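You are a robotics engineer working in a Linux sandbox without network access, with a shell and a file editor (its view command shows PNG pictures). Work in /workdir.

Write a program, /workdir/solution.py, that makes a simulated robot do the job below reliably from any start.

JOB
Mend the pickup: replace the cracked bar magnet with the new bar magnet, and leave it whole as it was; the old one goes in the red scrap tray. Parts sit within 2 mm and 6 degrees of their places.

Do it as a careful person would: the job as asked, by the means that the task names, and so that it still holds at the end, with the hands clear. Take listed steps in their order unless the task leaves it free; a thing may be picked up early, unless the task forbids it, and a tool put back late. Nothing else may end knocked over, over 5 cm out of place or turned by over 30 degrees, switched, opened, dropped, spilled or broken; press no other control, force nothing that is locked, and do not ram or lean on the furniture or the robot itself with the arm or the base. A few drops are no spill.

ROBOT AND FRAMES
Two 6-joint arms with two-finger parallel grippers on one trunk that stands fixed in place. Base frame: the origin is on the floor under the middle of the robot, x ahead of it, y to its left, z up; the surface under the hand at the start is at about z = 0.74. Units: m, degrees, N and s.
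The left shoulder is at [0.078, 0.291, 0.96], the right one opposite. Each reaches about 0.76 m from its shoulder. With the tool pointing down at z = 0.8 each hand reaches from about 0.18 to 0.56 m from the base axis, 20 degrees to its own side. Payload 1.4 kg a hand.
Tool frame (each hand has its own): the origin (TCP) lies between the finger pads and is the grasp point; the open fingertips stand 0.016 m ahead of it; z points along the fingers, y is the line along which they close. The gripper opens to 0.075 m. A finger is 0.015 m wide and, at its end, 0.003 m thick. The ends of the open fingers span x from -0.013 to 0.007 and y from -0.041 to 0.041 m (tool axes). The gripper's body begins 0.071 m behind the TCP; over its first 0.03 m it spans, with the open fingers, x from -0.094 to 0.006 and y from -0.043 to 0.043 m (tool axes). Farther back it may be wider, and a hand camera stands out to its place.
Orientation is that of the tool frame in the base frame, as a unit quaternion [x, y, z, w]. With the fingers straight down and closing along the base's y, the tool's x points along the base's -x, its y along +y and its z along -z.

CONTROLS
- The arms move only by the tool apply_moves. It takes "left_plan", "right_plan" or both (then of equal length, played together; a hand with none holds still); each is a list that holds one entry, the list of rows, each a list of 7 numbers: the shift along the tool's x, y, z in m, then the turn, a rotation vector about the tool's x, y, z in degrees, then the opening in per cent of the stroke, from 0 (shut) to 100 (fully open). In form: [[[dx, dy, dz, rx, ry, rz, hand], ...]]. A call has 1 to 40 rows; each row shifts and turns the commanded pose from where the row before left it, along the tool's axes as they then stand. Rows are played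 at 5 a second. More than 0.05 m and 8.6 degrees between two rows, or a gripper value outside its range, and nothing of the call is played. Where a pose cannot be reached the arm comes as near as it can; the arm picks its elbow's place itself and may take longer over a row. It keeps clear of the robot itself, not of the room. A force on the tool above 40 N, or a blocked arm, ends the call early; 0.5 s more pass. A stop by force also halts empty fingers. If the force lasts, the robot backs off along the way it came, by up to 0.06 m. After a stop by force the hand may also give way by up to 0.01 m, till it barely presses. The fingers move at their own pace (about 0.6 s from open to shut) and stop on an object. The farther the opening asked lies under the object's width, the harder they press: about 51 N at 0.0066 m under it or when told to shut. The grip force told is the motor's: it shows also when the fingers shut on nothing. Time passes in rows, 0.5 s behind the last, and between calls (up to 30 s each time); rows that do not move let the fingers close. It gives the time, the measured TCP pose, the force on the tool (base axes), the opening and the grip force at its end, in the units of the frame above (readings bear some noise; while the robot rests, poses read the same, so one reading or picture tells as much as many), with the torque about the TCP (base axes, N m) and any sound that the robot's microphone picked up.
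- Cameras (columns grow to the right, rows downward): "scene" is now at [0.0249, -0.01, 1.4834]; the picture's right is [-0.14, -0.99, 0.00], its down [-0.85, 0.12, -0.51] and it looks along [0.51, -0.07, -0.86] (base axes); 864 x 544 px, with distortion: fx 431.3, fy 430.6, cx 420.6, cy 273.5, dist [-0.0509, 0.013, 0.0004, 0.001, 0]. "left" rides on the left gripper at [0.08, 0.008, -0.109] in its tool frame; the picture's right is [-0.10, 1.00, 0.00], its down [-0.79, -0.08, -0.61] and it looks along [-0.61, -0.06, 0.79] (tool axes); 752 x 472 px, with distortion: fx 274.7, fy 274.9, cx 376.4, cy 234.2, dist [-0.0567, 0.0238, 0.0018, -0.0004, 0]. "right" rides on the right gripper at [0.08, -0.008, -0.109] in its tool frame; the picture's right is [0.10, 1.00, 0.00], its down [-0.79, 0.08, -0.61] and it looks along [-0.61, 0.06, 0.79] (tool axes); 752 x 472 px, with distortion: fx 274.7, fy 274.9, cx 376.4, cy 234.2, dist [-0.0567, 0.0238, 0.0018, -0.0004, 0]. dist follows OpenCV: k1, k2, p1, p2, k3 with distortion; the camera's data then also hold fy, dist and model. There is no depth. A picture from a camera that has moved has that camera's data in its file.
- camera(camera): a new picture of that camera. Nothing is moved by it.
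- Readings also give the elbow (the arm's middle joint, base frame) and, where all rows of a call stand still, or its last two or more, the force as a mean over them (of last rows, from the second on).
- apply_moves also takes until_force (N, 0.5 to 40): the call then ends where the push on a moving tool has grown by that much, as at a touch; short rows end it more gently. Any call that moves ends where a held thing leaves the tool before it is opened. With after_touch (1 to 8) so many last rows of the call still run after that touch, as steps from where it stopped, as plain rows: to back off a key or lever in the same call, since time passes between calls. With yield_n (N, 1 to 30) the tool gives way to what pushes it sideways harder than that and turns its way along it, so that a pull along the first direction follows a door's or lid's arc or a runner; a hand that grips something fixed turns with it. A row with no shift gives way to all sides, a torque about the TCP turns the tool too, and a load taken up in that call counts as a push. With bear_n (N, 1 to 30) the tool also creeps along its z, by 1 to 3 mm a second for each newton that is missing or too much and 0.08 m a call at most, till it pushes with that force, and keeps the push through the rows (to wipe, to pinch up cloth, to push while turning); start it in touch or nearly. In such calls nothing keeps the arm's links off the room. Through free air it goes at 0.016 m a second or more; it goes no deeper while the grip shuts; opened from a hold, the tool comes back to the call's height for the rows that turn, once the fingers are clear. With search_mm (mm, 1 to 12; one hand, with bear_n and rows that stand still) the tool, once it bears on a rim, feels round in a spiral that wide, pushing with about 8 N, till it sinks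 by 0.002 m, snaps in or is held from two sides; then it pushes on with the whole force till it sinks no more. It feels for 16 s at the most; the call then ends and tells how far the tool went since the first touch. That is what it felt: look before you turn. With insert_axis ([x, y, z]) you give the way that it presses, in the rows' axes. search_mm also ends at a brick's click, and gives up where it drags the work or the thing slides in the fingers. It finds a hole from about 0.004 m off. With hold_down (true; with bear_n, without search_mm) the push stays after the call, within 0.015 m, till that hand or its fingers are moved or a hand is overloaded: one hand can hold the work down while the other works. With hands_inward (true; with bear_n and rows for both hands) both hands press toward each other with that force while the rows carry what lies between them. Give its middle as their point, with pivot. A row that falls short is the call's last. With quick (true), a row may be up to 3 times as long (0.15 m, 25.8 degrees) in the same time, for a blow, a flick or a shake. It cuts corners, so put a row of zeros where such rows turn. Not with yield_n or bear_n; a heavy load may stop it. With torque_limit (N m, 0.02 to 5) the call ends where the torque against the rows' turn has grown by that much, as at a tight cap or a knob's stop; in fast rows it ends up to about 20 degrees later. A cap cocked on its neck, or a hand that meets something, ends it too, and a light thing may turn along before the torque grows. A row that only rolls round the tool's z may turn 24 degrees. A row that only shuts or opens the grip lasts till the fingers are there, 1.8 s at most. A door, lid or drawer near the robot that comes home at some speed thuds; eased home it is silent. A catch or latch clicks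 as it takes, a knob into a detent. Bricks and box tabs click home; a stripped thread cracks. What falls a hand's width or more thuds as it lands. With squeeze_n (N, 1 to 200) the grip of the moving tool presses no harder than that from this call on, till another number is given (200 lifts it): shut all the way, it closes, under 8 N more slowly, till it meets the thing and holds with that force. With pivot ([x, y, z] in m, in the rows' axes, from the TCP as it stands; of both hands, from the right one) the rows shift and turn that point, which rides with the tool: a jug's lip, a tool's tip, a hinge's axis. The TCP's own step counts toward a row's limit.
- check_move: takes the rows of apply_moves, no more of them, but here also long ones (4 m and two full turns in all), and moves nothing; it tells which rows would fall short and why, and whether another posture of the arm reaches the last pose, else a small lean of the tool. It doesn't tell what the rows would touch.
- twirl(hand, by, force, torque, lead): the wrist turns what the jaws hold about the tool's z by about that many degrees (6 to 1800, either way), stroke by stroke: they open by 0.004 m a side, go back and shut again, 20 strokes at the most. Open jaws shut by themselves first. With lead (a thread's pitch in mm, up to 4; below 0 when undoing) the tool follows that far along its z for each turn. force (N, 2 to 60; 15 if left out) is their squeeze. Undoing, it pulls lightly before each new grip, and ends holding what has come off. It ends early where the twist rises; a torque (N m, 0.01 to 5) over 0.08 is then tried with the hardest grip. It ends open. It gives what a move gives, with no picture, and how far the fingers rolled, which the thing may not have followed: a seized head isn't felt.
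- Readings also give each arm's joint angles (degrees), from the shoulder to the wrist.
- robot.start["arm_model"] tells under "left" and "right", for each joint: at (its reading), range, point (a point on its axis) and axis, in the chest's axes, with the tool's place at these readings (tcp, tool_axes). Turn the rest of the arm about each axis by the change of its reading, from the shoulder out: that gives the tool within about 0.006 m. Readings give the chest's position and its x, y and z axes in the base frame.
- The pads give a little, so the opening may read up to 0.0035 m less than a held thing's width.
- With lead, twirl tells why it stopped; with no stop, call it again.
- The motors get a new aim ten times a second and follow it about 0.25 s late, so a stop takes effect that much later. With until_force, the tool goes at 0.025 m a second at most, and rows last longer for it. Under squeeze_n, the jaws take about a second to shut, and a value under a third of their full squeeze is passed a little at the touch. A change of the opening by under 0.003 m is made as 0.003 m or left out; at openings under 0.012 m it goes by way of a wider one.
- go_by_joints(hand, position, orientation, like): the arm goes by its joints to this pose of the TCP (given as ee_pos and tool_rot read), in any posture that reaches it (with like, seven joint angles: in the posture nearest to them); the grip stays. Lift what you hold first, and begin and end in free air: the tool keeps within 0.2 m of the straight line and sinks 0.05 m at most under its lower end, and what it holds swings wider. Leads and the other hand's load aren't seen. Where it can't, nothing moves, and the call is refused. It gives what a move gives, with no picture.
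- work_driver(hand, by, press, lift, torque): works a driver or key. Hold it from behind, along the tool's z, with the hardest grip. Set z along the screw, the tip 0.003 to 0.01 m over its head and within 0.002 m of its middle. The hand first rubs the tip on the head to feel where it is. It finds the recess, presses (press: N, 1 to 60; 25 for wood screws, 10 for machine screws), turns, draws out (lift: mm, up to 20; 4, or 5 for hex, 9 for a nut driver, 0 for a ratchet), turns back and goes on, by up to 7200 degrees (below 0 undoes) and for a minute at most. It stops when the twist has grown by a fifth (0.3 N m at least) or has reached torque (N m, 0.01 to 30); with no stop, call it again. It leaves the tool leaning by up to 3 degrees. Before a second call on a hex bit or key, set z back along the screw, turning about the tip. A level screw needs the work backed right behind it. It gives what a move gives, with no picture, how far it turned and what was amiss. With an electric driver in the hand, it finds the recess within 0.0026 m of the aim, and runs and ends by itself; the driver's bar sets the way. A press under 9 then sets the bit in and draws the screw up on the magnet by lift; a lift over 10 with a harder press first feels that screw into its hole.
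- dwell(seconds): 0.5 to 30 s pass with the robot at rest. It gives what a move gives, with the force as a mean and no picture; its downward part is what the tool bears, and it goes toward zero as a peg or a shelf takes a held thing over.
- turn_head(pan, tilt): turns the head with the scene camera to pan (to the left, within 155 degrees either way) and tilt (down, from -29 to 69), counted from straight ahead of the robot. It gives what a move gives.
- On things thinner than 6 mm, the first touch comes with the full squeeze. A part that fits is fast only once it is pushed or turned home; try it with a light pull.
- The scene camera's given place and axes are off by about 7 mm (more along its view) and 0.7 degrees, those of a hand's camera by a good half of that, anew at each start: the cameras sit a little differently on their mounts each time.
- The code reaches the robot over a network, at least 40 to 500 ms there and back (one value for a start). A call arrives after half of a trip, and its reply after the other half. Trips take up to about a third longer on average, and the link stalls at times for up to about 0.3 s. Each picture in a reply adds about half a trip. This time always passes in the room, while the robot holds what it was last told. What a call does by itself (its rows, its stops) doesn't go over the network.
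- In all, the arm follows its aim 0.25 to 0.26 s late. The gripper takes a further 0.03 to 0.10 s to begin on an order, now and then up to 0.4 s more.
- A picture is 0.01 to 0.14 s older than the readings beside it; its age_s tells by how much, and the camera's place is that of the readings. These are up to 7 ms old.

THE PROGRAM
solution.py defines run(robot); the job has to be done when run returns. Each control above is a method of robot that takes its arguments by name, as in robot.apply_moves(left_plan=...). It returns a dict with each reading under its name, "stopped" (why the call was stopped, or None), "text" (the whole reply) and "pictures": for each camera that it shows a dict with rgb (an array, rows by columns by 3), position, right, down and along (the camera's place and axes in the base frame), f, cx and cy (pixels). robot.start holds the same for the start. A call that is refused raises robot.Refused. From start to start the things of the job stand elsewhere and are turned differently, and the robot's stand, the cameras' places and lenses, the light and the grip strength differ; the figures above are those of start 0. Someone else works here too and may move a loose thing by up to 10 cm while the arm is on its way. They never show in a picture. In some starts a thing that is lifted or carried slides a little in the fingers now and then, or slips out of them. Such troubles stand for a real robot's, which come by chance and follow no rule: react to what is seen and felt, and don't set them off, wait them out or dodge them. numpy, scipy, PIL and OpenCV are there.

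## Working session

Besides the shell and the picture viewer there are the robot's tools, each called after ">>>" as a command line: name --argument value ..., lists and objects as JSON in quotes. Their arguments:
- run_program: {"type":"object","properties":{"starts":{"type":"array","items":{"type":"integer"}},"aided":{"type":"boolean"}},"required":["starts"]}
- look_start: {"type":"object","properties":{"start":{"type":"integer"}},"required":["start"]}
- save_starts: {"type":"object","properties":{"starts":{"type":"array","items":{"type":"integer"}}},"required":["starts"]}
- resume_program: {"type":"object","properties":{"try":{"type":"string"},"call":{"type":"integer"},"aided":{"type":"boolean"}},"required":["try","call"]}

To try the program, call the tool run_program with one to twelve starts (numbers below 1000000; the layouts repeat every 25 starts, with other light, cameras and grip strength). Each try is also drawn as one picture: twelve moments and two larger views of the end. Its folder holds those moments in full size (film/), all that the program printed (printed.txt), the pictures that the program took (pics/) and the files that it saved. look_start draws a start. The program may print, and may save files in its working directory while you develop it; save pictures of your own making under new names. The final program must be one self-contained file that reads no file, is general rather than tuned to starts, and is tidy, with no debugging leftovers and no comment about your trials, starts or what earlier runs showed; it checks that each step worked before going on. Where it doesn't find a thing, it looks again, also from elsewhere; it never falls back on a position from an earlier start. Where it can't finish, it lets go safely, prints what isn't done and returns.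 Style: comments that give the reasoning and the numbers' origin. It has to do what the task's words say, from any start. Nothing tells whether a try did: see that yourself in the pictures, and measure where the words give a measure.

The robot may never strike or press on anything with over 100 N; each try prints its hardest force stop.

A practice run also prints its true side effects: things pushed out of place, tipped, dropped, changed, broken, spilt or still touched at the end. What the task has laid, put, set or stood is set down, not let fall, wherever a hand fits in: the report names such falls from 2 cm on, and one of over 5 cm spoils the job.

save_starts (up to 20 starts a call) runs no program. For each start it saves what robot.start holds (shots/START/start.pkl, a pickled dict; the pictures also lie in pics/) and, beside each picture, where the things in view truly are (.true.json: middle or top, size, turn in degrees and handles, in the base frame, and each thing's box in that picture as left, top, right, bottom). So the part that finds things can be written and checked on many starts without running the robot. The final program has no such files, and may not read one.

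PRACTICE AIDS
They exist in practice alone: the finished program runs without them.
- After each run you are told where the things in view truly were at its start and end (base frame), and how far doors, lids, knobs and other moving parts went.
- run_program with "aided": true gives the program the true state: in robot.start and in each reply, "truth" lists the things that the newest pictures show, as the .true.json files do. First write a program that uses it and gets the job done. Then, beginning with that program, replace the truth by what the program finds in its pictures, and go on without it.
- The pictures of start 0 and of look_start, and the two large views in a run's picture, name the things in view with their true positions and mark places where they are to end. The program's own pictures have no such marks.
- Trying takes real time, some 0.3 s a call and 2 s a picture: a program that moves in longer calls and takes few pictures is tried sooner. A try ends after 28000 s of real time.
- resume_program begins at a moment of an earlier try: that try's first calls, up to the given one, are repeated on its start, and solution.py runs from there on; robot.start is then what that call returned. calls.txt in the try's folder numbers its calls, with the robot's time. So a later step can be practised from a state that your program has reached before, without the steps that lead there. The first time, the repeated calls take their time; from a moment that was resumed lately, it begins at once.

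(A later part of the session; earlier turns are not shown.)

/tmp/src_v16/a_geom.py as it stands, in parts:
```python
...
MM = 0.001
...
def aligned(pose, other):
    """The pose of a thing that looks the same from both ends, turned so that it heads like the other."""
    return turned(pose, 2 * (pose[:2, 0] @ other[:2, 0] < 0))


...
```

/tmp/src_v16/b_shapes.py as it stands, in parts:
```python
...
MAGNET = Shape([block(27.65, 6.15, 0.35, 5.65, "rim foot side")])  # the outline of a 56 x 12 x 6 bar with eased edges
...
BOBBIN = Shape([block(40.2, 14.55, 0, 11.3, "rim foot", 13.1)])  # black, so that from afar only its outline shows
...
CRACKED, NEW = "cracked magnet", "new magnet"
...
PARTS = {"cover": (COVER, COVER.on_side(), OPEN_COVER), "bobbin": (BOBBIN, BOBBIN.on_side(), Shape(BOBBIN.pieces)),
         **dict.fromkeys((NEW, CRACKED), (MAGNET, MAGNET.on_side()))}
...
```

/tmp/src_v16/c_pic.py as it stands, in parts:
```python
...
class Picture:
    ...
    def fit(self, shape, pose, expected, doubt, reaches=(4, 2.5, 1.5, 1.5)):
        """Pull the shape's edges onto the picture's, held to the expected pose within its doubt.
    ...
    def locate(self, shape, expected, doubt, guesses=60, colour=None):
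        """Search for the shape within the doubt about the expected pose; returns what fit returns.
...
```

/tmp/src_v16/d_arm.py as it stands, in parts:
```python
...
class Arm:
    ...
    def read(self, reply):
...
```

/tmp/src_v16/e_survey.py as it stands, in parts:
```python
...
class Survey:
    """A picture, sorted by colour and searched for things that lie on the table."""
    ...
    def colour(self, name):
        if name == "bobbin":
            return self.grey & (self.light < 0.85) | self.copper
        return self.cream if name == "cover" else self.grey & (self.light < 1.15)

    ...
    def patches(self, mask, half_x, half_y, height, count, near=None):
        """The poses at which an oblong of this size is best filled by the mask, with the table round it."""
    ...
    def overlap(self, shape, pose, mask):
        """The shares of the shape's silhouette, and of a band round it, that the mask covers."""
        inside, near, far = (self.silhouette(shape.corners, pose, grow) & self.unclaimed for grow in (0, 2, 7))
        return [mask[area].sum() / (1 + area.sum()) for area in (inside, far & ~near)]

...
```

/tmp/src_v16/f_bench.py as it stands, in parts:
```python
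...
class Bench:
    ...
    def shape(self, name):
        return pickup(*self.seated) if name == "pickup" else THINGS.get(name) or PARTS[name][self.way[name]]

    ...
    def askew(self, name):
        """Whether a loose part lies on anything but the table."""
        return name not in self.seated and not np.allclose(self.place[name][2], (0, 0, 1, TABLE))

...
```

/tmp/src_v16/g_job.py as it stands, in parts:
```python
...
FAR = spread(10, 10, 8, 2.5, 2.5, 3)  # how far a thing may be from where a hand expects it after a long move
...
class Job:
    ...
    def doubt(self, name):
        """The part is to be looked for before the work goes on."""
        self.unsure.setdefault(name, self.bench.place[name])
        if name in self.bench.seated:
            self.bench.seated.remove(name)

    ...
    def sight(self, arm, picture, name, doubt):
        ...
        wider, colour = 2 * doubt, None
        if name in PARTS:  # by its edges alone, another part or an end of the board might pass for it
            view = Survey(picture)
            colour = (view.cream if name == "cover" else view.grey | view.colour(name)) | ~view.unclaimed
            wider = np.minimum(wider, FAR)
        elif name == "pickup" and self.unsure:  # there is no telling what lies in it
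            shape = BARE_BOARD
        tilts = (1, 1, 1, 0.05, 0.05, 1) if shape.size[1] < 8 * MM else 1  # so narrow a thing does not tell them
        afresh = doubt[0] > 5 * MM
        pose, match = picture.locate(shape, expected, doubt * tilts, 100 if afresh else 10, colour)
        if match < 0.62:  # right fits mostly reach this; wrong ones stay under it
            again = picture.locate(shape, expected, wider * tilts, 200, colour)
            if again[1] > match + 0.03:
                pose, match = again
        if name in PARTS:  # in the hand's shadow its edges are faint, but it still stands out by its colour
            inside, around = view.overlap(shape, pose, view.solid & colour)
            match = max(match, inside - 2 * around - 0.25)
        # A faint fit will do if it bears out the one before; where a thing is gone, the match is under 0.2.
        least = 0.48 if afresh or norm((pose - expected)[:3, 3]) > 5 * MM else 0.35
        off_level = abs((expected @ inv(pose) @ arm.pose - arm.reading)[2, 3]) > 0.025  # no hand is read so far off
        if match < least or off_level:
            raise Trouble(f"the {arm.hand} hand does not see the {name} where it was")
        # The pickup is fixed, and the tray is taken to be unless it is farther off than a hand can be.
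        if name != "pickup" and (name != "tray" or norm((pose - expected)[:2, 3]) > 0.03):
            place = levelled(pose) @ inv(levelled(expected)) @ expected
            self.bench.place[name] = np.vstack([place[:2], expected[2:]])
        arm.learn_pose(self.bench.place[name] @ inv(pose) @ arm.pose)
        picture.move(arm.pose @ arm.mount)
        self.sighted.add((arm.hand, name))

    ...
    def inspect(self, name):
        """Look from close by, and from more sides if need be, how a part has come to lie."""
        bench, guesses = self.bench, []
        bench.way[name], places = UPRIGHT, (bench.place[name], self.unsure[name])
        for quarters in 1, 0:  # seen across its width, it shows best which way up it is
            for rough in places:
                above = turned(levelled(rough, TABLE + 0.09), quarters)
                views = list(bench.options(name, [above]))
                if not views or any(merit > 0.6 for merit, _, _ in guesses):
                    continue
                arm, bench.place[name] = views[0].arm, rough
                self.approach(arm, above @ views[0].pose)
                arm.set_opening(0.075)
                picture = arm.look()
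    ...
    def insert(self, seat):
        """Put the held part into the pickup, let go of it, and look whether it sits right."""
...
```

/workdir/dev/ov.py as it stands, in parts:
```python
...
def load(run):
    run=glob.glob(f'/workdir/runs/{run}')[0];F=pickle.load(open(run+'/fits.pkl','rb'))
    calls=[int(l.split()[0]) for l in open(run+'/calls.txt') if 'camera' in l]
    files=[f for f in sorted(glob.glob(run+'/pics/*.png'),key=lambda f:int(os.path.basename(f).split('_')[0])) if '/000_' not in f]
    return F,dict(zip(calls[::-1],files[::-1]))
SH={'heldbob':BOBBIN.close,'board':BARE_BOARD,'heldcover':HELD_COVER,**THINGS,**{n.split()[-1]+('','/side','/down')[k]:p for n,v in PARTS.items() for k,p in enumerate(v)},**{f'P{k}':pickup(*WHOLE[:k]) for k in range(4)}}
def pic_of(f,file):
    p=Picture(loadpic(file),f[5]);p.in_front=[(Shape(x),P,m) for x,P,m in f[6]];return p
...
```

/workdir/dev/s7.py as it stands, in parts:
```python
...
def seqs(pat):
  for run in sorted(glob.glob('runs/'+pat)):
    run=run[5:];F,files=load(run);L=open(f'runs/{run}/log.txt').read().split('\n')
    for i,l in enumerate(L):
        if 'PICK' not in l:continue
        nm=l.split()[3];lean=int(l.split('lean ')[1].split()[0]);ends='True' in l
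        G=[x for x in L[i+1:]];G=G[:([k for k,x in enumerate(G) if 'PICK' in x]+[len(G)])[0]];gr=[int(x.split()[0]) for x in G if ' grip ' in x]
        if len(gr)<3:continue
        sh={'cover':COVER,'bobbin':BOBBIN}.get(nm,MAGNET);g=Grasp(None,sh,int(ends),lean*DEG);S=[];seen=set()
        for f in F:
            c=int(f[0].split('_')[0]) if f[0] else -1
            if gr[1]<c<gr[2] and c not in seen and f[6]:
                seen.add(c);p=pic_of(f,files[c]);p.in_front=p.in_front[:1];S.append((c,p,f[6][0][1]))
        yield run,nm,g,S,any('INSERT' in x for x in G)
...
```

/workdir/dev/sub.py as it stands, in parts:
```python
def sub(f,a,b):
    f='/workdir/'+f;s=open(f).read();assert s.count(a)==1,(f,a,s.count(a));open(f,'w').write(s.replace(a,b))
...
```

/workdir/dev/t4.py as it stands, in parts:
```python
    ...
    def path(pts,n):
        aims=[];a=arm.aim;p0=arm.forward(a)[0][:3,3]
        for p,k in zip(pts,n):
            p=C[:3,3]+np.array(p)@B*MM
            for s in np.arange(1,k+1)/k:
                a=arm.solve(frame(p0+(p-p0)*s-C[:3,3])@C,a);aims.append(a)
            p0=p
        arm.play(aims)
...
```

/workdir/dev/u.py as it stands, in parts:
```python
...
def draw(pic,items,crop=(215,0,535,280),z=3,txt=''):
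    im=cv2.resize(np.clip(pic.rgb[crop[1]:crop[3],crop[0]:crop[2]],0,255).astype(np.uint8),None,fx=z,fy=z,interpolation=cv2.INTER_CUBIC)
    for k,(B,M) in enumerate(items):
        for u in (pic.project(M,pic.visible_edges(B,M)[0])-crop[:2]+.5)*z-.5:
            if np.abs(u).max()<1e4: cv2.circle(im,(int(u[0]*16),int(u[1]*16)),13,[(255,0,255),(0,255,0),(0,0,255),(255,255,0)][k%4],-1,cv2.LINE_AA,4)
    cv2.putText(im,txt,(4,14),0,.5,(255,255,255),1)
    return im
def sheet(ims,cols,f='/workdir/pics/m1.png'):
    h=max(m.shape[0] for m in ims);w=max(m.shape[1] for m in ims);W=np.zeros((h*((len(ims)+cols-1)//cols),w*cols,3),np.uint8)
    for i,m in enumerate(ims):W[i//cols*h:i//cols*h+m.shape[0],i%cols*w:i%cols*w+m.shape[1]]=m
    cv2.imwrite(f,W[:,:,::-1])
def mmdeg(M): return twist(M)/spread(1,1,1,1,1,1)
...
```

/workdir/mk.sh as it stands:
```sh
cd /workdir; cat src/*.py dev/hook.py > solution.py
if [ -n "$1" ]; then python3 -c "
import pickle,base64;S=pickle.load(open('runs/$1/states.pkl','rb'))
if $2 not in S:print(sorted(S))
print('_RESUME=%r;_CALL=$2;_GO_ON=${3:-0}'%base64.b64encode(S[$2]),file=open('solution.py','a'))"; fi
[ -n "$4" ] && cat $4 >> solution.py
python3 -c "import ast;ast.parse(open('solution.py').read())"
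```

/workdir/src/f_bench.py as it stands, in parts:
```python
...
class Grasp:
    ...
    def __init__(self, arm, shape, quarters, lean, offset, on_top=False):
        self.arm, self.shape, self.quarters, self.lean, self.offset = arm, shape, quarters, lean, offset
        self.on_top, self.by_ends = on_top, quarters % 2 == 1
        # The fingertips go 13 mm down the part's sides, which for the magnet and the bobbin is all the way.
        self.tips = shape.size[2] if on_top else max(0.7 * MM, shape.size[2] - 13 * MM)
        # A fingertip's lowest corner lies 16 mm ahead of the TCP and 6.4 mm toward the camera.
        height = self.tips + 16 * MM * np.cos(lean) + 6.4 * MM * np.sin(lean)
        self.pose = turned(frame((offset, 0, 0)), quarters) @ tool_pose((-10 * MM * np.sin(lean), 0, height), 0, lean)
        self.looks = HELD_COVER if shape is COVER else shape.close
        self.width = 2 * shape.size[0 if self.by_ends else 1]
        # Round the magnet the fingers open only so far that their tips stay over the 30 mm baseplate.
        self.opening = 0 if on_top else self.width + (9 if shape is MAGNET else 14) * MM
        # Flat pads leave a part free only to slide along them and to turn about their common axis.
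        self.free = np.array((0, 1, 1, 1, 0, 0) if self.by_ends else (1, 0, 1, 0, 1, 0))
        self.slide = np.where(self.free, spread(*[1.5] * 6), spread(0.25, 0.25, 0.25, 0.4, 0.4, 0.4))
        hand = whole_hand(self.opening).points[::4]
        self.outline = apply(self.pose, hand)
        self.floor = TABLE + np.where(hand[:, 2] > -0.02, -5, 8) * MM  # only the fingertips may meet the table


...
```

View /workdir/pics/m2.png

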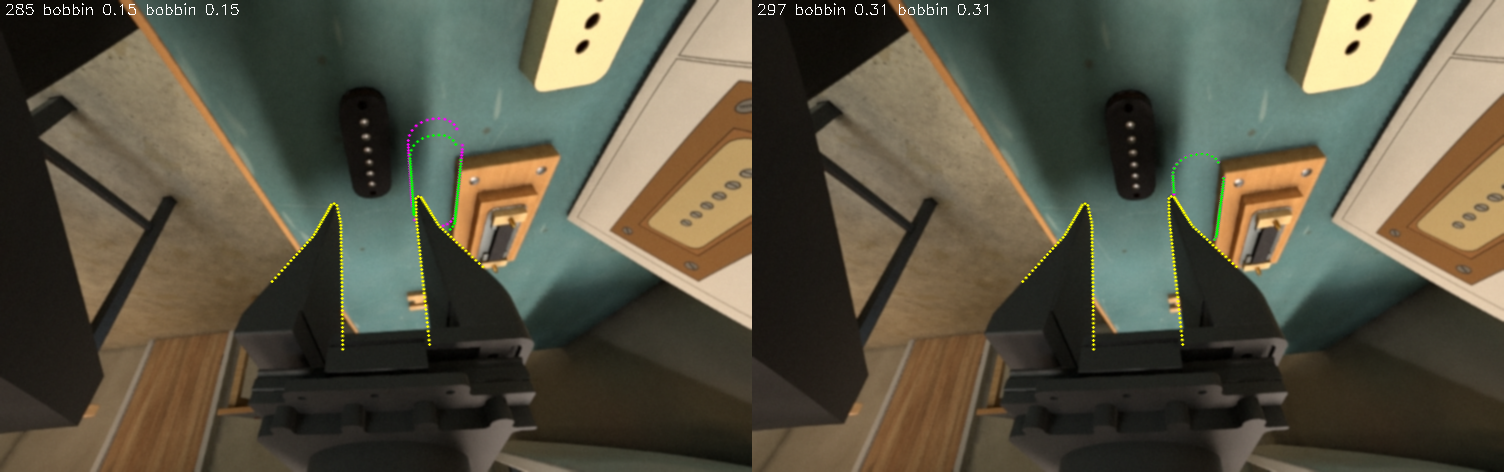

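View /workdir/pics/m1.png

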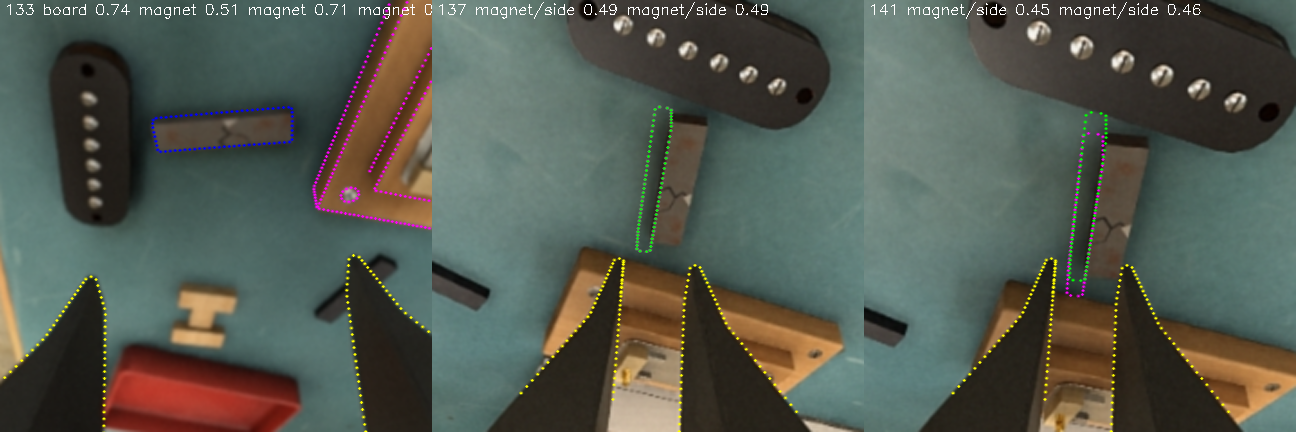

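```bash
cd /workdir && cat > /tmp/k5.py <<'E'
sys_argv=None
src=open('/workdir/dev/ov.py').read().split("if __name__")[0];exec(src)
F,files=load('079_start124')
for c in 285,297,305,:
    f=[f for f in F if f[0] and int(f[0].split('_')[0])==c][0]
    p=pic_of(f,files[c]);v=Survey(p)
    r,g,b=cv2.split(cv2.GaussianBlur(p.rgb,(0,0),.7)+4)
    box=(slice(110,180),slice(345,357))
    w=np.log(2*r/(g+b));off=np.median(w-(v.tint-(np.log(g/b)-0)))
    print(c,'rgb',p.rgb[box].mean((0,1)),'table rgb',p.rgb[30:60,380:420].mean((0,1)),'raw warmth',w[box].mean().round(2),w[30:60,380:420].mean().round(2),{k:float(getattr(v,k)[box].mean().round(2)) for k in('light','tint','grey','red','copper','cream','bare')})
E
python3 /tmp/k5.py
```

```text
285 rgb [ 21.83  20.52  17.11] table rgb [ 80.38 100.46  90.46] raw warmth 0.16 -0.16 {'light': 0.20000000298023224, 'tint': 0.44999998807907104, 'grey': 0.91, 'red': 0.0, 'copper': 0.0, 'cream': 0.01, 'bare': 0.09}
297 rgb [ 29.53  36.06  29.75] table rgb [ 83.00 102.78  92.60] raw warmth -0.08 -0.16 {'light': 0.28999999165534973, 'tint': 0.23000000417232513, 'grey': 0.6, 'red': 0.0, 'copper': 0.0, 'cream': 0.01, 'bare': 0.4}
305 rgb [ 42.79  49.18  44.99] table rgb [ 95.84 123.81 115.38] raw warmth -0.02 -0.21 {'light': 0.3100000023841858, 'tint': 0.33000001311302185, 'grey': 0.57, 'red': 0.0, 'copper': 0.0, 'cream': 0.05, 'bare': 0.37}
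```

```bash
cd /workdir && cat > /tmp/k5.py <<'E'
src=open('/workdir/dev/ov.py').read().split("if __name__")[0];exec(src)
F,files=load('079_start124');ims=[]
for c in 285,297:
    f=[f for f in F if f[0] and int(f[0].split('_')[0])==c][0]
    p=pic_of(f,files[c]);v=Survey(p);e=f[2]
    col=v.grey|v.colour('bobbin')|~v.unclaimed
    for d in FAR,2*FAR:
        r=p.locate(BOBBIN,e,d,200,col);print(c,mmdeg(inv(e)@r[0]),r[1])
    r0=p.locate(BOBBIN,e,FAR,100);print('  no colour',mmdeg(inv(e)@r0[0]),r0[1])
    g=v.patches(v.colour('bobbin'),*BOBBIN.size[:2],.006,2,e[:2,3]);print('  patches',[(mmdeg(inv(e)@aligned(x,e)),s) for x,s in g])
    ims.append(draw(p,[(BOBBIN,e),(BOBBIN,r[0])],(235,40,515,320),2))
sheet(ims,2)
E
python3 /tmp/k5.py; awk '$1>=278 && $1<=285' runs/079_start124/log.txt | sed 's/  */ /g' | cut -c1-170 | tail -12;  awk '$1>=115 && $1<=127' runs/079_start124/log.txt | sed 's/  */ /g' | cut -c1-170 | tail -14
```

```text
285 [ 22.91  36.07  21.12   0.30  -1.28   3.30] 0.14904273482391883
285 [ 34.04  35.94  23.74  -0.55   0.50   3.79] 0.38952828446741583
  no colour [  2.41  38.15   8.86  -0.26  -0.66   3.42] 0.37363656747165674
  patches [(array([  1.29,  -7.79,   0.00,   0.00,   0.00,   1.65]), np.float64(0.9085912108421326)), (array([ 42.28,  -5.87,   0.00,   0.00,   0.00,   1.65]), np.float64(0.40720894932746887))]
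297 [ 30.39  37.26  25.38  -0.31  -0.54   4.26] 0.3124259202023772
297 [ 34.49  37.33  26.50   0.47  -0.87   4.21] 0.42462646381241537
  no colour [ 29.02  37.32  24.84  -0.37  -0.62   4.26] 0.5953846152191695
  patches [(array([  0.69,  -4.28,   0.00,   0.00,   0.00,   2.34]), np.float64(0.9021279811859131)), (array([ 41.92,  -4.69,   0.00,   0.00,   0.00,  -3.66]), np.float64(0.40977635979652405))]
278 564 travel left err 4.3 6.6 0.2 1.6 -0.5 -2.6
281 574 grip 75.0 -> 75.0
282 574 see board 0.73 2.3 3.0 -0.7 1.5 -0.3 0.1
282 574 in seat new magnet 0.77
282 574 MADE OUT new magnet merit 0.77 way 0 438.0 130.2 769.5 0.0 0.0 -44.9 TRUE 435.0 124.0 z 33.0 yaw -45.0 tilt 0.0
282 574 TRANSFER bobbin -> pickup
282 574 PICK bobbin left lean 15 ends False off 0 way 0 at 305.1 128.0 740.0 0.0 0.0 -49.6
283 583 grip 43.1 -> 45.0
283 583 travel left err 3.0 7.7 1.0 0.7 0.8 -2.7
285 589 see bobbin 0.15 11.2 34.7 23.0 -0.0 -1.2 3.2
285 589 see bobbin 0.15 22.9 36.1 21.1 0.3 -1.3 3.3
285 589 TROUBLE the left hand does not see the bobbin where it was
115 254 see heldbob 0.47 1.7 -0.1 0.7 -0.1 0.5 -0.1
116 257 move 0.0 0.0 25.9 | 0.0 -0.0 0.0 left 0.6 -0.2 23.7 | -0.1 -0.1 0.1 F 4.3 -1.3 -14.8
117 257 LAY 310.0 120.0 740.0 0.0 0.0 -45.5
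117 257 travel left err 6.7 1.8 0.2 6.6 1.7 -2.3
123 271 nudge -1.5 -1.9 -6.1 | -2.5 -3.2 -0.4 left -0.2 1.0 -2.6 | -1.5 -1.9 -0.1 F -1.0 0.6 9.5
125 274 grip 43.1 -> 42.6
126 276 move 0.5 0.5 31.3 | 0.0 -0.0 0.0 left -4.7 3.1 -3.3 | 0.7 0.9 -0.3 F -0.6 0.1 -1.2
127 276 see bobbin 0.57 -3.1 0.5 -3.0 0.4 4.0 -3.7
127 276 see bobbin 0.56 -3.1 0.5 -3.0 0.4 4.0 -3.7
127 276 TRANSFER cracked magnet -> tray
127 276 PICK cracked magnet left lean 15 ends False off 0 way 0 at 438.0 130.2 769.5 0.0 0.0 -44.9
```

View /workdir/pics/m1.png

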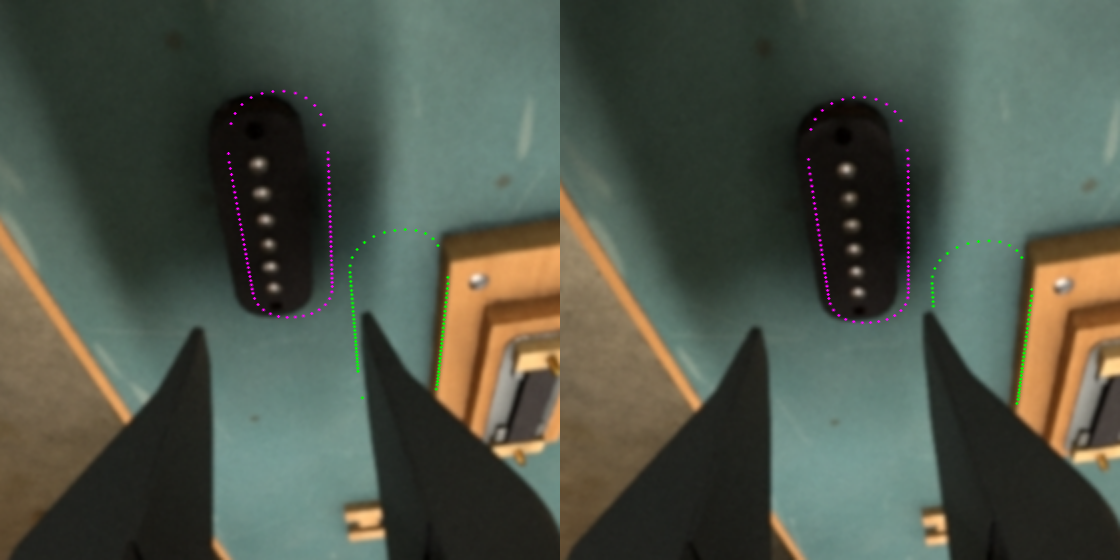

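```bash
cd /workdir && cat > /tmp/k6.py <<'E'
src=open('/workdir/dev/ov.py').read().split("if __name__")[0];exec(src)
ims=[];n=0
runs=sorted(glob.glob('runs/07[3-9]_*'))
for run in runs[int(sys.argv[1])::2]:
    run=os.path.basename(run)
    try:F,files=load(run)
    except Exception as e:continue
    log=open(f'runs/{run}/log.txt').read().split('\n')
    calls=[(int(l.split()[0]),l.split('see the ')[1].split(' where')[0]) for l in log if 'TROUBLE' in l and 'does not see' in l]
    for c,name in calls:
        if name not in PARTS:continue
        fs=[f for f in F if f[0] and int(f[0].split('_')[0])==c]
        if not fs:continue
        f=fs[0];p=pic_of(f,files[c]);v=Survey(p);e=f[2];shape=SH[f[1]]
        col=(v.cream if name=='cover' else v.grey|v.colour(name))|~v.unclaimed
        tilts=(1,1,1,.05,.05,1) if shape.size[1]<.008 else 1
        out=[]
        for spot,fill in v.patches(v.colour(name),*shape.size[:2],shape.size[2]/2,1,e[:2,3]):
            s=aligned(spot,e);d=norm((s-e)[:2,3])
            pose,m=p.fit(shape,s,e,FAR*tilts)
            i,a=v.overlap(shape,pose,v.solid&col)
            out.append('d %.0f fill %.2f fit %.2f col %.2f'%(1000*d,fill,m,i-2*a-.25))
            if d<.03: ims.append(draw(p,[(shape,e),(shape,pose)],(256,40,496,300),1,f'{run[:3]}_{run[9:]} {c}'))
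        print(run,c,f[1],'old %.2f'%max(x[4] for x in fs),out,flush=True)
if ims:sheet(ims,6,f'/workdir/pics/m{int(sys.argv[1])+1}.png')
E
(python3 /tmp/k6.py 0 > /tmp/p0.txt & python3 /tmp/k6.py 1 > /tmp/p1.txt; wait); sort /tmp/p0.txt /tmp/p1.txt
```

```text
074_start181 94 magnet old 0.47 ['d 112 fill 0.77 fit 0.34 col 0.39']
074_start182 100 magnet old 0.13 ['d 94 fill 1.00 fit 0.88 col 0.39']
074_start184 191 bobbin old 0.07 ['d 66 fill 0.60 fit 0.52 col 0.31']
074_start185 137 magnet old 0.62 ['d 53 fill 0.98 fit 0.82 col 0.48']
074_start187 99 magnet old 0.55 ['d 97 fill 0.96 fit 0.76 col 0.56']
074_start190 137 magnet old 0.58 ['d 80 fill 0.72 fit 0.60 col 0.32']
075_start106 210 bobbin/side old 0.17 ['d 25 fill 0.51 fit 0.47 col -0.26']
075_start106 333 bobbin/side old 0.12 ['d 5 fill 0.80 fit 0.49 col 0.45']
075_start106 345 bobbin/down old 0.40 ['d 9 fill 0.59 fit 0.28 col 0.10']
075_start106 359 bobbin/side old 0.07 ['d 7 fill 0.81 fit 0.45 col 0.49']
075_start106 371 bobbin/down old 0.30 ['d 6 fill 0.58 fit 0.25 col 0.05']
075_start106 385 bobbin/side old 0.40 ['d 5 fill 0.78 fit 0.46 col 0.56']
075_start106 397 bobbin/down old 0.14 ['d 9 fill 0.45 fit 0.12 col -0.64']
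075_start106 411 bobbin/down old 0.18 ['d 31 fill 0.45 fit 0.08 col -0.74']
076_start116 138 bobbin/side old 0.38 ['d 42 fill 0.56 fit 0.47 col -0.55']
076_start119 218 bobbin/side old 0.79 ['d 18 fill 0.55 fit 0.46 col -0.76']
076_start122 172 magnet old 0.56 ['d 67 fill 1.00 fit 0.91 col 0.53']
077_start110 267 bobbin/down old 0.11 ['d 112 fill 0.25 fit 0.05 col -0.25']
077_start110 333 bobbin/down old 0.43 ['d 54 fill 0.46 fit 0.15 col 0.05']
077_start110 371 bobbin/down old 0.24 ['d 54 fill 0.42 fit 0.11 col -0.75']
077_start110 415 bobbin/down old 0.45 ['d 46 fill 0.56 fit 0.19 col -0.40']
077_start118 241 bobbin/side old 0.33 ['d 14 fill 0.66 fit 0.17 col -0.14']
077_start123 92 magnet/side old 0.00 ['d 4 fill 0.90 fit 0.26 col 0.15']
078_start302 130 magnet old 0.00 ['d 82 fill 0.94 fit 0.94 col 0.47']
078_start317 93 magnet old 0.62 ['d 61 fill 0.98 fit 0.93 col 0.60']
078_start323 167 bobbin old 0.16 ['d 87 fill 0.84 fit 0.94 col 0.52']
079_start106 247 bobbin old 0.11 ['d 102 fill 0.50 fit 0.11 col -0.40']
079_start122 182 magnet/side old 0.84 ['d 106 fill 0.87 fit 0.06 col -0.35']
079_start122 246 magnet/side old 0.41 ['d 115 fill 0.82 fit 0.06 col -0.29']
079_start124 285 bobbin old 0.15 ['d 8 fill 0.91 fit 0.59 col 0.63']
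079_start124 297 bobbin old 0.31 ['d 4 fill 0.90 fit 0.57 col 0.63']
079_start124 342 bobbin old 0.75 ['d 3 fill 0.74 fit 0.70 col 0.49']
```

```bash
cd /workdir && python3 - <<'E'
import sys;sys.path.insert(0,'dev')
from sub import *
sub(G,'''        afresh = doubt[0] > 5 * MM
        pose, match = picture.locate(shape, expected, doubt * tilts, 100 if afresh else 10, colour)
''','''        afresh = doubt[0] > 5 * MM

        def believable(pose, match):
            if name in PARTS:  # in the hand's shadow its edges are faint, but it still stands out by its colour
                inside, around = view.overlap(shape, pose, view.solid & colour)
                match = max(match, inside - 2 * around - 0.25)
            # A faint fit will do if it bears out the one before; where a thing is gone, the match is under 0.2.
            least = 0.48 if afresh or norm((pose - expected)[:3, 3]) > 5 * MM else 0.35
            off_level = abs((expected @ inv(pose) @ arm.pose - arm.reading)[2, 3])
            return match > least and off_level < 0.025  # no hand is read farther off than that

        pose, match = picture.locate(shape, expected, doubt * tilts, 100 if afresh else 10, colour)
''')
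sub(G,'''        if name in PARTS:  # in the hand's shadow its edges are faint, but it still stands out by its colour
            inside, around = view.overlap(shape, pose, view.solid & colour)
            match = max(match, inside - 2 * around - 0.25)
        # A faint fit will do if it bears out the one before; where a thing is gone, the match is under 0.2.
        least = 0.48 if afresh or norm((pose - expected)[:3, 3]) > 5 * MM else 0.35
        off_level = abs((expected @ inv(pose) @ arm.pose - arm.reading)[2, 3]) > 0.025  # no hand is read so far off
        if match < least or off_level:
''','''        if name in PARTS and not self.bench.askew(name) and not believable(pose, match):
            # Stronger edges beside it may have drawn the search away from the patch of its colour.
            for spot, fill in view.patches(view.colour(name), *shape.size[:2], shape.size[2] / 2, 2, expected[:2, 3]):
                if fill > 0.7 and norm((spot - expected)[:2, 3]) < 0.02:
                    pose, match = picture.fit(shape, aligned(spot, expected), expected, doubt * tilts)
        if not believable(pose, match):
''')
sub(G,'''        for quarters in 1, 0:  # seen across its width, it shows best which way up it is
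''','''        # Which way up it lies shows best from its end on a magnet, and from its long side on the other parts.
        for quarters in (0, 1) if name in (NEW, CRACKED) else (1, 0):
''')
sub(F,'''        # Round the magnet the fingers open only so far that their tips stay over the 30 mm baseplate.
        self.opening = 0 if on_top else self.width + (9 if shape is MAGNET else 14) * MM
''','''        # Round the magnet the fingers open only so far that their tips stay over the 30 mm baseplate. One that
        # seems to lie on its side may yet lie flat, 12 mm wide.
        self.opening = 0 if on_top else max(self.width, 12 * MM) + (9 if shape is MAGNET else 14) * MM
''')
E
awk 'length>120' src/*.py; sed -n '/def inspect/,/before = self.unsure.pop/p' src/g_job.py; awk '$1>=350 && $1<=387' runs/079_start124/log.txt | sed 's/  */ /g' | grep -v 'see ' | cut -c1-200 | tail -32
```

```text
    def inspect(self, name):
        """Look from close by, and from more sides if need be, how a part has come to lie."""
        bench, guesses = self.bench, []
        bench.way[name], places = UPRIGHT, (bench.place[name], self.unsure[name])
        # Which way up it lies shows best from its end on a magnet, and from its long side on the other parts.
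        for quarters in (0, 1) if name in (NEW, CRACKED) else (1, 0):
            for rough in places:
                above = turned(levelled(rough, TABLE + 0.09), quarters)
                views = list(bench.options(name, [above]))
                if not views or any(merit > 0.6 for merit, _, _ in guesses):
                    continue
                arm, bench.place[name] = views[0].arm, rough
                self.approach(arm, above @ views[0].pose)
                arm.set_opening(0.075)
                picture = arm.look()
                if mark := self.landmark(above, 0.13):
                    with suppress(Trouble):  # the part may hide it
                        self.sight(arm, picture, mark, FAR)
                for merit, way, pose in self.make_out(picture, name):  # a guess that has misled counts for less
                    tries = sum(way == how and norm((pose - where)[:3, 3]) < 0.015 for how, where in self.in_vain[name])
                    guesses.append((merit - 0.1 * min(tries, 3), way, pose))
        if not guesses:  # the next search is to begin elsewhere
            self.unsure[name] = levelled(self.unsure[name]) @ frame((0.1, 0, 0), (0, 0, 2.4))
            raise Trouble(f"the {name} cannot be found")
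        _, way, pose = max(guesses, key=lambda guess: guess[0])
        before = self.unsure.pop(name)
350 806 in seat bobbin 0.18
350 806 MADE OUT bobbin merit 0.86 way 0 372.0 118.0 740.0 0.0 0.0 -46.9 TRUE 369.0 111.0 z 6.0 yaw -47.0 tilt 0.0
350 806 TRANSFER bobbin -> pickup
350 806 DRAG bobbin left lean 10 by -17.7 -17.7 0.0 0.0 0.0 0.0
351 813 grip 0.0 -> 0.0
351 813 travel right err 6.3 3.9 -1.2 -2.0 0.9 2.8
352 821 travel left err 1.0 7.8 2.2 0.8 -1.0 -2.7
357 832 nudge -6.6 2.1 -4.0 | -0.4 0.1 0.4 left -0.8 2.1 -0.3 | -0.7 -0.8 0.3 F 1.6 -0.4 1.1
359 835 nudge -4.0 2.2 0.0 | -0.6 -0.7 0.4 left -4.3 0.0 0.1 | -0.7 -0.8 -0.3 F 0.1 -0.9 1.9
361 837 nudge -3.8 2.2 0.0 | -0.7 -0.7 0.0 left -3.3 1.7 0.0 | -0.7 -1.0 -0.1 F -1.0 0.0 0.4
363 839 nudge -3.7 2.0 0.0 | -0.7 -1.0 0.0 left -2.9 1.5 -0.1 | -0.8 -1.2 0.0 F 0.1 0.2 0.5
365 841 nudge -3.5 1.9 0.0 | -0.7 -1.2 -0.0 left 5.1 -2.5 0.1 | -1.5 -3.2 -0.2 F -0.3 -0.4 0.0
367 843 nudge 5.8 -3.0 0.0 | -1.5 -3.1 -0.2 left 7.1 -3.5 0.1 | -1.7 -3.4 -0.4 F -1.0 -0.2 1.7
369 846 nudge 7.5 -4.0 0.0 | -1.5 -3.4 -0.3 left 8.1 -1.7 0.2 | -1.4 -3.3 0.1 F 0.5 0.1 3.1
371 848 nudge 7.6 -4.2 0.0 | -1.3 -3.3 -0.2 left 7.1 -3.6 0.0 | -1.3 -3.2 -0.2 F -0.2 1.0 4.3
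373 850 nudge 7.2 -3.9 0.0 | -1.2 -3.2 -0.2 left 6.2 -3.5 0.1 | -1.0 -2.8 -0.5 F -0.3 1.2 5.9
375 852 nudge 5.9 -2.9 0.0 | -1.0 -2.7 -0.5 left 5.6 -2.9 0.0 | -1.0 -2.7 -0.2 F -3.4 2.2 4.4
377 854 nudge 5.6 -2.6 0.0 | -0.9 -2.8 -0.4 left 5.0 -2.0 0.1 | -0.8 -2.5 -0.3 F -3.4 1.8 6.7
379 856 nudge 3.7 -1.0 0.0 | -0.8 -2.5 -0.3 left 0.5 -2.0 0.0 | -0.6 -1.9 -0.2 F -1.6 2.1 6.1
380 856 steer 5.1 0.9 h11 y-0.4 | 4.6 -0.4 h6 y-0.4 | 4.4 -0.5 h6 y-0.0 | 4.2 -0.3 h6 y-0.0 | 4.0 -0.3 h6 y0.0 | -6.5 0.3 h6 y0.2 | -8.5 0.6 h6 y0.3 | -8.6 0.7 h6 y0.2 | -8.2 0.6 h6 y0.2 | -6.6 0.1 h5
381 859 nudge -3.8 3.1 -10.2 | -0.6 -1.9 0.2 left -4.4 2.8 -9.6 | -0.1 -1.0 0.2 F -2.6 0.7 11.6
382 861 move -17.7 -17.7 0.0 | 0.0 -0.0 0.0 left -14.4 -13.0 0.1 | -2.8 3.5 -0.2 F -1.2 4.2 8.7
383 863 move -1.9 -1.9 39.9 | 0.0 0.0 0.0 left -23.7 11.2 19.1 | 1.8 5.2 0.5 F 0.0 0.9 -0.4
383 863 INSPECT bobbin 417.7 112.7 740.0 0.0 0.0 -45.2
383 863 travel left err 2.3 6.7 -20.5 1.5 0.0 -2.7
386 874 grip 75.0 -> 75.0
387 874 in seat bobbin 0.17
387 874 MADE OUT bobbin merit 0.75 way 0 372.1 118.3 740.0 0.0 0.0 -47.2 TRUE 369.0 111.0 z 6.0 yaw -47.0 tilt 0.0
387 874 TRANSFER bobbin -> pickup
387 874 DRAG bobbin left lean 10 by -17.7 -17.7 0.0 0.0 0.0 0.0
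```

```bash
cd /workdir && sh mk.sh; cat dev/fake.py >> solution.py; echo '_SEED=11;_PROB=lambda name,seated:0.6 if "magnet" in name else 0.15;_DIST=(.002,.11)' >> solution.py; python3 -c "import ast;ast.parse(open('solution.py').read())"; rm -rf /tmp/src_v17; cp -r src /tmp/src_v17
```

```text
(no output)
```

>>> run_program --starts '[111,112,114,115,116,117,120,122,123,124]' --aided true

```text
start 111: the program ran to its end; ended at 540 s after 277 calls; force stops 0; side effects: none; picture: runs/080_start111/film.png
truly, at the start (base frame, m): new bar magnet middle [0.358, 0.087, 0.743], turned 107.0 degrees; wound bobbin middle [0.495, 0.18, 0.782], turned -90.0 degrees; pickup cover middle [0.495, 0.18, 0.779], turned -90.0 degrees; red scrap tray top [0.505, -0.11, 0.744], turned -90.0 degrees; magnet rest middle [0.425, 0.01, 0.744], turned -90.0 degrees; red scrap tray middle [0.505, -0.11, 0.752], turned -90.0 degrees; pickup leaflet middle [0.637, 0.329, 0.873], turned -87.0 degrees
truly, at the end (base frame, m): wound bobbin middle [0.495, 0.18, 0.782], turned -90.0 degrees; pickup cover middle [0.495, 0.18, 0.779], turned -90.0 degrees; cracked bar magnet middle [0.51, -0.116, 0.747], turned 135.0 degrees; red scrap tray top [0.505, -0.11, 0.744], turned -90.0 degrees; pickup leaflet middle [0.637, 0.329, 0.873], turned -87.0 degrees; red scrap tray middle [0.505, -0.11, 0.752], turned -90.0 degrees
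80 the held thing left the tool ( 
123 the left hand does not see the 
Done: the new magnet is in the pickup, and the cracked one is in the scrap tray.

start 112: the program ran to its end; ended at 562 s after 296 calls; force stops 0; side effects: none; picture: runs/080_start112/film.png
truly, at the start (base frame, m): new bar magnet middle [0.384, -0.119, 0.743], turned -163.0 degrees; wound bobbin middle [0.495, 0.13, 0.782], turned -90.0 degrees; pickup cover middle [0.495, 0.13, 0.779], turned -90.0 degrees; red scrap tray top [0.505, -0.16, 0.744], turned -90.0 degrees; magnet rest middle [0.425, -0.04, 0.744], turned -90.0 degrees; red scrap tray middle [0.505, -0.16, 0.752], turned -90.0 degrees
truly, at the end (base frame, m): wound bobbin middle [0.495, 0.131, 0.782], turned -90.0 degrees; pickup cover middle [0.495, 0.13, 0.779], turned -90.0 degrees; cracked bar magnet middle [0.506, -0.155, 0.747], turned 1.0 degrees; red scrap tray top [0.505, -0.16, 0.744], turned -90.0 degrees; red scrap tray middle [0.505, -0.16, 0.752], turned -90.0 degrees; magnet rest middle [0.425, -0.04, 0.744], turned -90.0 degrees
54 the left arm stopped: stopped  e held thing left th
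Done: the new magnet is in the pickup, and the cracked one is in the scrap tray.

start 114: the program ran to its end; ended at 1163 s after 406 calls; force stops 0; side effects: none; picture: runs/080_start114/film.png
truly, at the start (base frame, m): new bar magnet middle [0.417, 0.087, 0.743], turned -116.0 degrees; wound bobbin middle [0.545, 0.23, 0.782], turned -90.0 degrees; pickup cover middle [0.545, 0.23, 0.779], turned -90.0 degrees; red scrap tray top [0.555, -0.06, 0.744], turned -90.0 degrees; magnet rest middle [0.475, 0.06, 0.744], turned -90.0 degrees; red scrap tray middle [0.555, -0.06, 0.752], turned -90.0 degrees; pickup leaflet middle [0.702, 0.362, 0.873], turned -86.0 degrees
truly, at the end (base frame, m): wound bobbin middle [0.545, 0.23, 0.782], turned -90.0 degrees; pickup cover middle [0.545, 0.23, 0.779], turned 90.0 degrees; cracked bar magnet middle [0.428, -0.074, 0.743], turned -1.0 degrees; red scrap tray top [0.555, -0.06, 0.744], turned -90.0 degrees
30 the held thing left the tool ( 
55 the held thing left the tool ( 
83 the held thing left the tool ( 
123 the right hand does not see th  was
137 the right hand does not see th  was
168 the held thing left the tool ( 
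186 the right hand does not see th  was
363 the right hand does not see th  was
379 the right hand does not see th  was
395 the right hand does not see th  was
Not finished: the cracked magnet is not in the scrap tray; the right hand does not see the cracked magnet where it was

start 115: the program ran to its end; ended at 494 s after 270 calls; force stops 0; side effects: none; picture: runs/080_start115/film.png
truly, at the start (base frame, m): new bar magnet middle [0.464, 0.058, 0.743], turned -39.0 degrees; wound bobbin middle [0.545, 0.13, 0.782], turned -90.0 degrees; pickup cover middle [0.545, 0.13, 0.779], turned -90.0 degrees; red scrap tray top [0.555, -0.16, 0.744], turned -90.0 degrees; magnet rest middle [0.475, -0.04, 0.744], turned -90.0 degrees; red scrap tray middle [0.555, -0.16, 0.752], turned -90.0 degrees
truly, at the end (base frame, m): wound bobbin middle [0.544, 0.13, 0.782], turned -90.0 degrees; pickup cover middle [0.545, 0.13, 0.779], turned -90.0 degrees; cracked bar magnet middle [0.557, -0.164, 0.747], turned 0.0 degrees; red scrap tray top [0.556, -0.163, 0.744], turned -90.0 degrees
102 the held thing left the tool ( 
Done: the new magnet is in the pickup, and the cracked one is in the scrap tray.

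start 116: the program ran to its end; ended at 954 s after 299 calls; force stops 0; side effects: none; picture: runs/080_start116/film.png
truly, at the start (base frame, m): new bar magnet middle [0.346, 0.155, 0.743], turned -98.0 degrees; wound bobbin middle [0.495, 0.18, 0.782], turned -90.0 degrees; pickup cover middle [0.495, 0.18, 0.779], turned -90.0 degrees; red scrap tray top [0.505, -0.11, 0.744], turned -90.0 degrees; magnet rest middle [0.425, 0.01, 0.744], turned -90.0 degrees; red scrap tray middle [0.505, -0.11, 0.752], turned -90.0 degrees; pickup leaflet middle [0.649, 0.246, 0.873], turned -92.0 degrees
truly, at the end (base frame, m): new bar magnet middle [0.346, 0.155, 0.743], turned -98.0 degrees; wound bobbin middle [0.398, 0.266, 0.746], turned -90.0 degrees; pickup cover middle [0.396, 0.382, 0.751], turned -90.0 degrees; cracked bar magnet middle [0.542, 0.156, 0.743], turned -94.0 degrees; red scrap tray top [0.505, -0.11, 0.744], turned -90.0 degrees; red scrap tray middle [0.505, -0.11, 0.752], turned -90.0 degrees; pickup leaflet middle [0.649, 0.246, 0.873], turned -92.0 degrees
84 the held thing left the tool ( 
100 the cracked magnet cannot be f 
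119 the cracked magnet cannot be f 
147 the left hand does not see the was
185 the fingers missed the cracked 
193 neither hand can get at the cr 
208 neither hand can get at the cr 
223 neither hand can get at the cr 
238 neither hand can get at the cr 
253 neither hand can get at the cr 
268 neither hand can get at the cr 
283 neither hand can get at the cr 
298 neither hand can get at the cr 
Not finished: the cracked magnet is not in the scrap tray; the new magnet is not in the pickup; the pickup is not put together again; neither hand can get at the cracked magnet

start 117: the program ran to its end; ended at 686 s after 320 calls; force stops 0; side effects: none; picture: runs/080_start117/film.png
truly, at the start (base frame, m): new bar magnet middle [0.569, 0.017, 0.743], turned 85.0 degrees; wound bobbin middle [0.495, 0.18, 0.782], turned -90.0 degrees; pickup cover middle [0.495, 0.18, 0.779], turned -90.0 degrees; red scrap tray top [0.505, -0.11, 0.744], turned -90.0 degrees; magnet rest middle [0.425, 0.01, 0.744], turned -90.0 degrees; red scrap tray middle [0.505, -0.11, 0.752], turned -90.0 degrees; pickup leaflet middle [0.673, 0.283, 0.873], turned -90.0 degrees
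truly, at the end (base frame, m): wound bobbin middle [0.496, 0.18, 0.782], turned -90.0 degrees; pickup cover middle [0.495, 0.18, 0.779], turned -90.0 degrees; cracked bar magnet middle [0.508, -0.116, 0.747], turned -45.0 degrees; red scrap tray top [0.505, -0.11, 0.744], turned -90.0 degrees
87 the held thing left the tool ( 
147 the held thing left the tool ( 
Done: the new magnet is in the pickup, and the cracked one is in the scrap tray.

start 120: the program ran to its end; ended at 776 s after 321 calls; force stops 0; side effects: none; picture: runs/080_start120/film.png
truly, at the start (base frame, m): new bar magnet middle [0.377, 0.033, 0.743], turned 156.0 degrees; wound bobbin middle [0.495, 0.08, 0.782], turned -90.0 degrees; pickup cover middle [0.495, 0.08, 0.779], turned -90.0 degrees; red scrap tray top [0.505, -0.21, 0.744], turned -90.0 degrees; magnet rest middle [0.425, -0.09, 0.744], turned -90.0 degrees; pickup leaflet middle [0.651, 0.171, 0.873], turned -93.0 degrees; red scrap tray middle [0.505, -0.21, 0.752], turned -90.0 degrees
truly, at the end (base frame, m): wound bobbin middle [0.495, 0.08, 0.782], turned -90.0 degrees; pickup cover middle [0.495, 0.08, 0.779], turned -90.0 degrees; cracked bar magnet middle [0.507, -0.209, 0.747], turned 0.0 degrees; red scrap tray top [0.505, -0.21, 0.744], turned -90.0 degrees; red scrap tray middle [0.505, -0.21, 0.752], turned -90.0 degrees; magnet rest middle [0.425, -0.09, 0.744], turned -90.0 degrees
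79 the held thing left the tool ( 
104 the held thing left the tool ( 
163 the held thing left the tool ( 
235 the left hand does not see the 
Done: the new magnet is in the pickup, and the cracked one is in the scrap tray.

start 122: the program ran to its end; ended at 788 s after 276 calls; force stops 0; side effects: none; picture: runs/080_start122/film.png
truly, at the start (base frame, m): new bar magnet middle [0.555, -0.051, 0.743], turned -109.0 degrees; wound bobbin middle [0.545, 0.08, 0.782], turned -90.0 degrees; pickup cover middle [0.545, 0.08, 0.779], turned -90.0 degrees; red scrap tray top [0.486, -0.184, 0.744], turned -10.0 degrees; magnet rest middle [0.475, -0.09, 0.744], turned -90.0 degrees; red scrap tray middle [0.486, -0.184, 0.752], turned -10.0 degrees
truly, at the end (base frame, m): new bar magnet middle [0.555, -0.051, 0.743], turned -109.0 degrees; wound bobbin middle [0.411, 0.015, 0.746], turned -90.0 degrees; pickup cover middle [0.458, 0.278, 0.751], turned -90.0 degrees; cracked bar magnet middle [0.562, 0.08, 0.773], turned -92.0 degrees; red scrap tray top [0.486, -0.184, 0.744], turned -10.0 degrees; magnet rest middle [0.475, -0.09, 0.744], turned -90.0 degrees; pickup leaflet middle [0.718, 0.224, 0.873], turned -87.0 degrees; red scrap tray middle [0.486, -0.184, 0.752], turned -10.0 degrees
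99 the held thing left the tool ( 
115 neither hand can get at the cr 
134 neither hand can get at the cr 
161 the left hand does not see the was
170 neither hand can get at the cr 
194 the left hand does not see the was
205 neither hand can get at the cr 
211 the left hand does not see the 
214 the left hand does not see the 
217 the left hand does not see the 
220 neither hand can get at the cr 
244 the left hand does not see the was
262 the cracked magnet cannot be f 
276 neither hand can get at the cr 
276 there is no clear way for the  
276 there is no clear way for the  
276 there is no clear way for the  
Not finished: the cracked magnet is not in the scrap tray; the new magnet is not in the pickup; the pickup is not put together again; there is no clear way for the right hand

start 123: the program ran to its end; ended at 688 s after 293 calls; force stops 0; side effects: none; picture: runs/080_start123/film.png
truly, at the start (base frame, m): new bar magnet middle [0.511, -0.033, 0.743], turned 159.0 degrees; wound bobbin middle [0.545, 0.08, 0.782], turned -90.0 degrees; pickup cover middle [0.545, 0.08, 0.779], turned -90.0 degrees; red scrap tray top [0.48, -0.187, 0.744], turned 176.0 degrees; magnet rest middle [0.475, -0.09, 0.744], turned -90.0 degrees; red scrap tray middle [0.48, -0.187, 0.752], turned 176.0 degrees; pickup leaflet middle [0.709, 0.151, 0.873], turned -96.0 degrees
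truly, at the end (base frame, m): wound bobbin middle [0.545, 0.08, 0.782], turned -90.0 degrees; pickup cover middle [0.545, 0.08, 0.779], turned -89.0 degrees; cracked bar magnet middle [0.478, -0.188, 0.747], turned 176.0 degrees; red scrap tray top [0.48, -0.187, 0.744], turned 176.0 degrees; red scrap tray middle [0.48, -0.187, 0.752], turned 176.0 degrees; magnet rest middle [0.475, -0.09, 0.744], turned -90.0 degrees
82 the held thing left the tool ( 
136 the held thing left the tool ( 
Done: the new magnet is in the pickup, and the cracked one is in the scrap tray.

start 124: the program ran to its end; ended at 1361 s after 586 calls; force stops 0; side effects: none; picture: runs/080_start124/film.png
truly, at the start (base frame, m): new bar magnet middle [0.381, 0.037, 0.743], turned -127.0 degrees; wound bobbin middle [0.435, 0.124, 0.782], turned -45.0 degrees; pickup cover middle [0.435, 0.124, 0.779], turned -45.0 degrees; red scrap tray top [0.647, -0.074, 0.744], turned -45.0 degrees; pickup leaflet middle [0.417, 0.378, 0.873], turned -43.0 degrees; magnet rest middle [0.506, -0.046, 0.744], turned -45.0 degrees; red scrap tray middle [0.647, -0.074, 0.752], turned -45.0 degrees
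truly, at the end (base frame, m): wound bobbin middle [0.435, 0.124, 0.782], turned -45.0 degrees; pickup cover middle [0.435, 0.124, 0.779], turned 135.0 degrees; cracked bar magnet middle [0.65, -0.069, 0.747], turned -135.0 degrees; red scrap tray top [0.647, -0.074, 0.744], turned -45.0 degrees; pickup leaflet middle [0.417, 0.378, 0.873], turned -43.0 degrees
107 the held thing left the tool ( 
168 the held thing left the tool ( 
300 the held thing left the tool ( 
310 the left hand does not see the 
323 the left hand does not see the 
434 the left arm stopped: stopped  e held thing left th
Done: the new magnet is in the pickup, and the cracked one is in the scrap tray.
```

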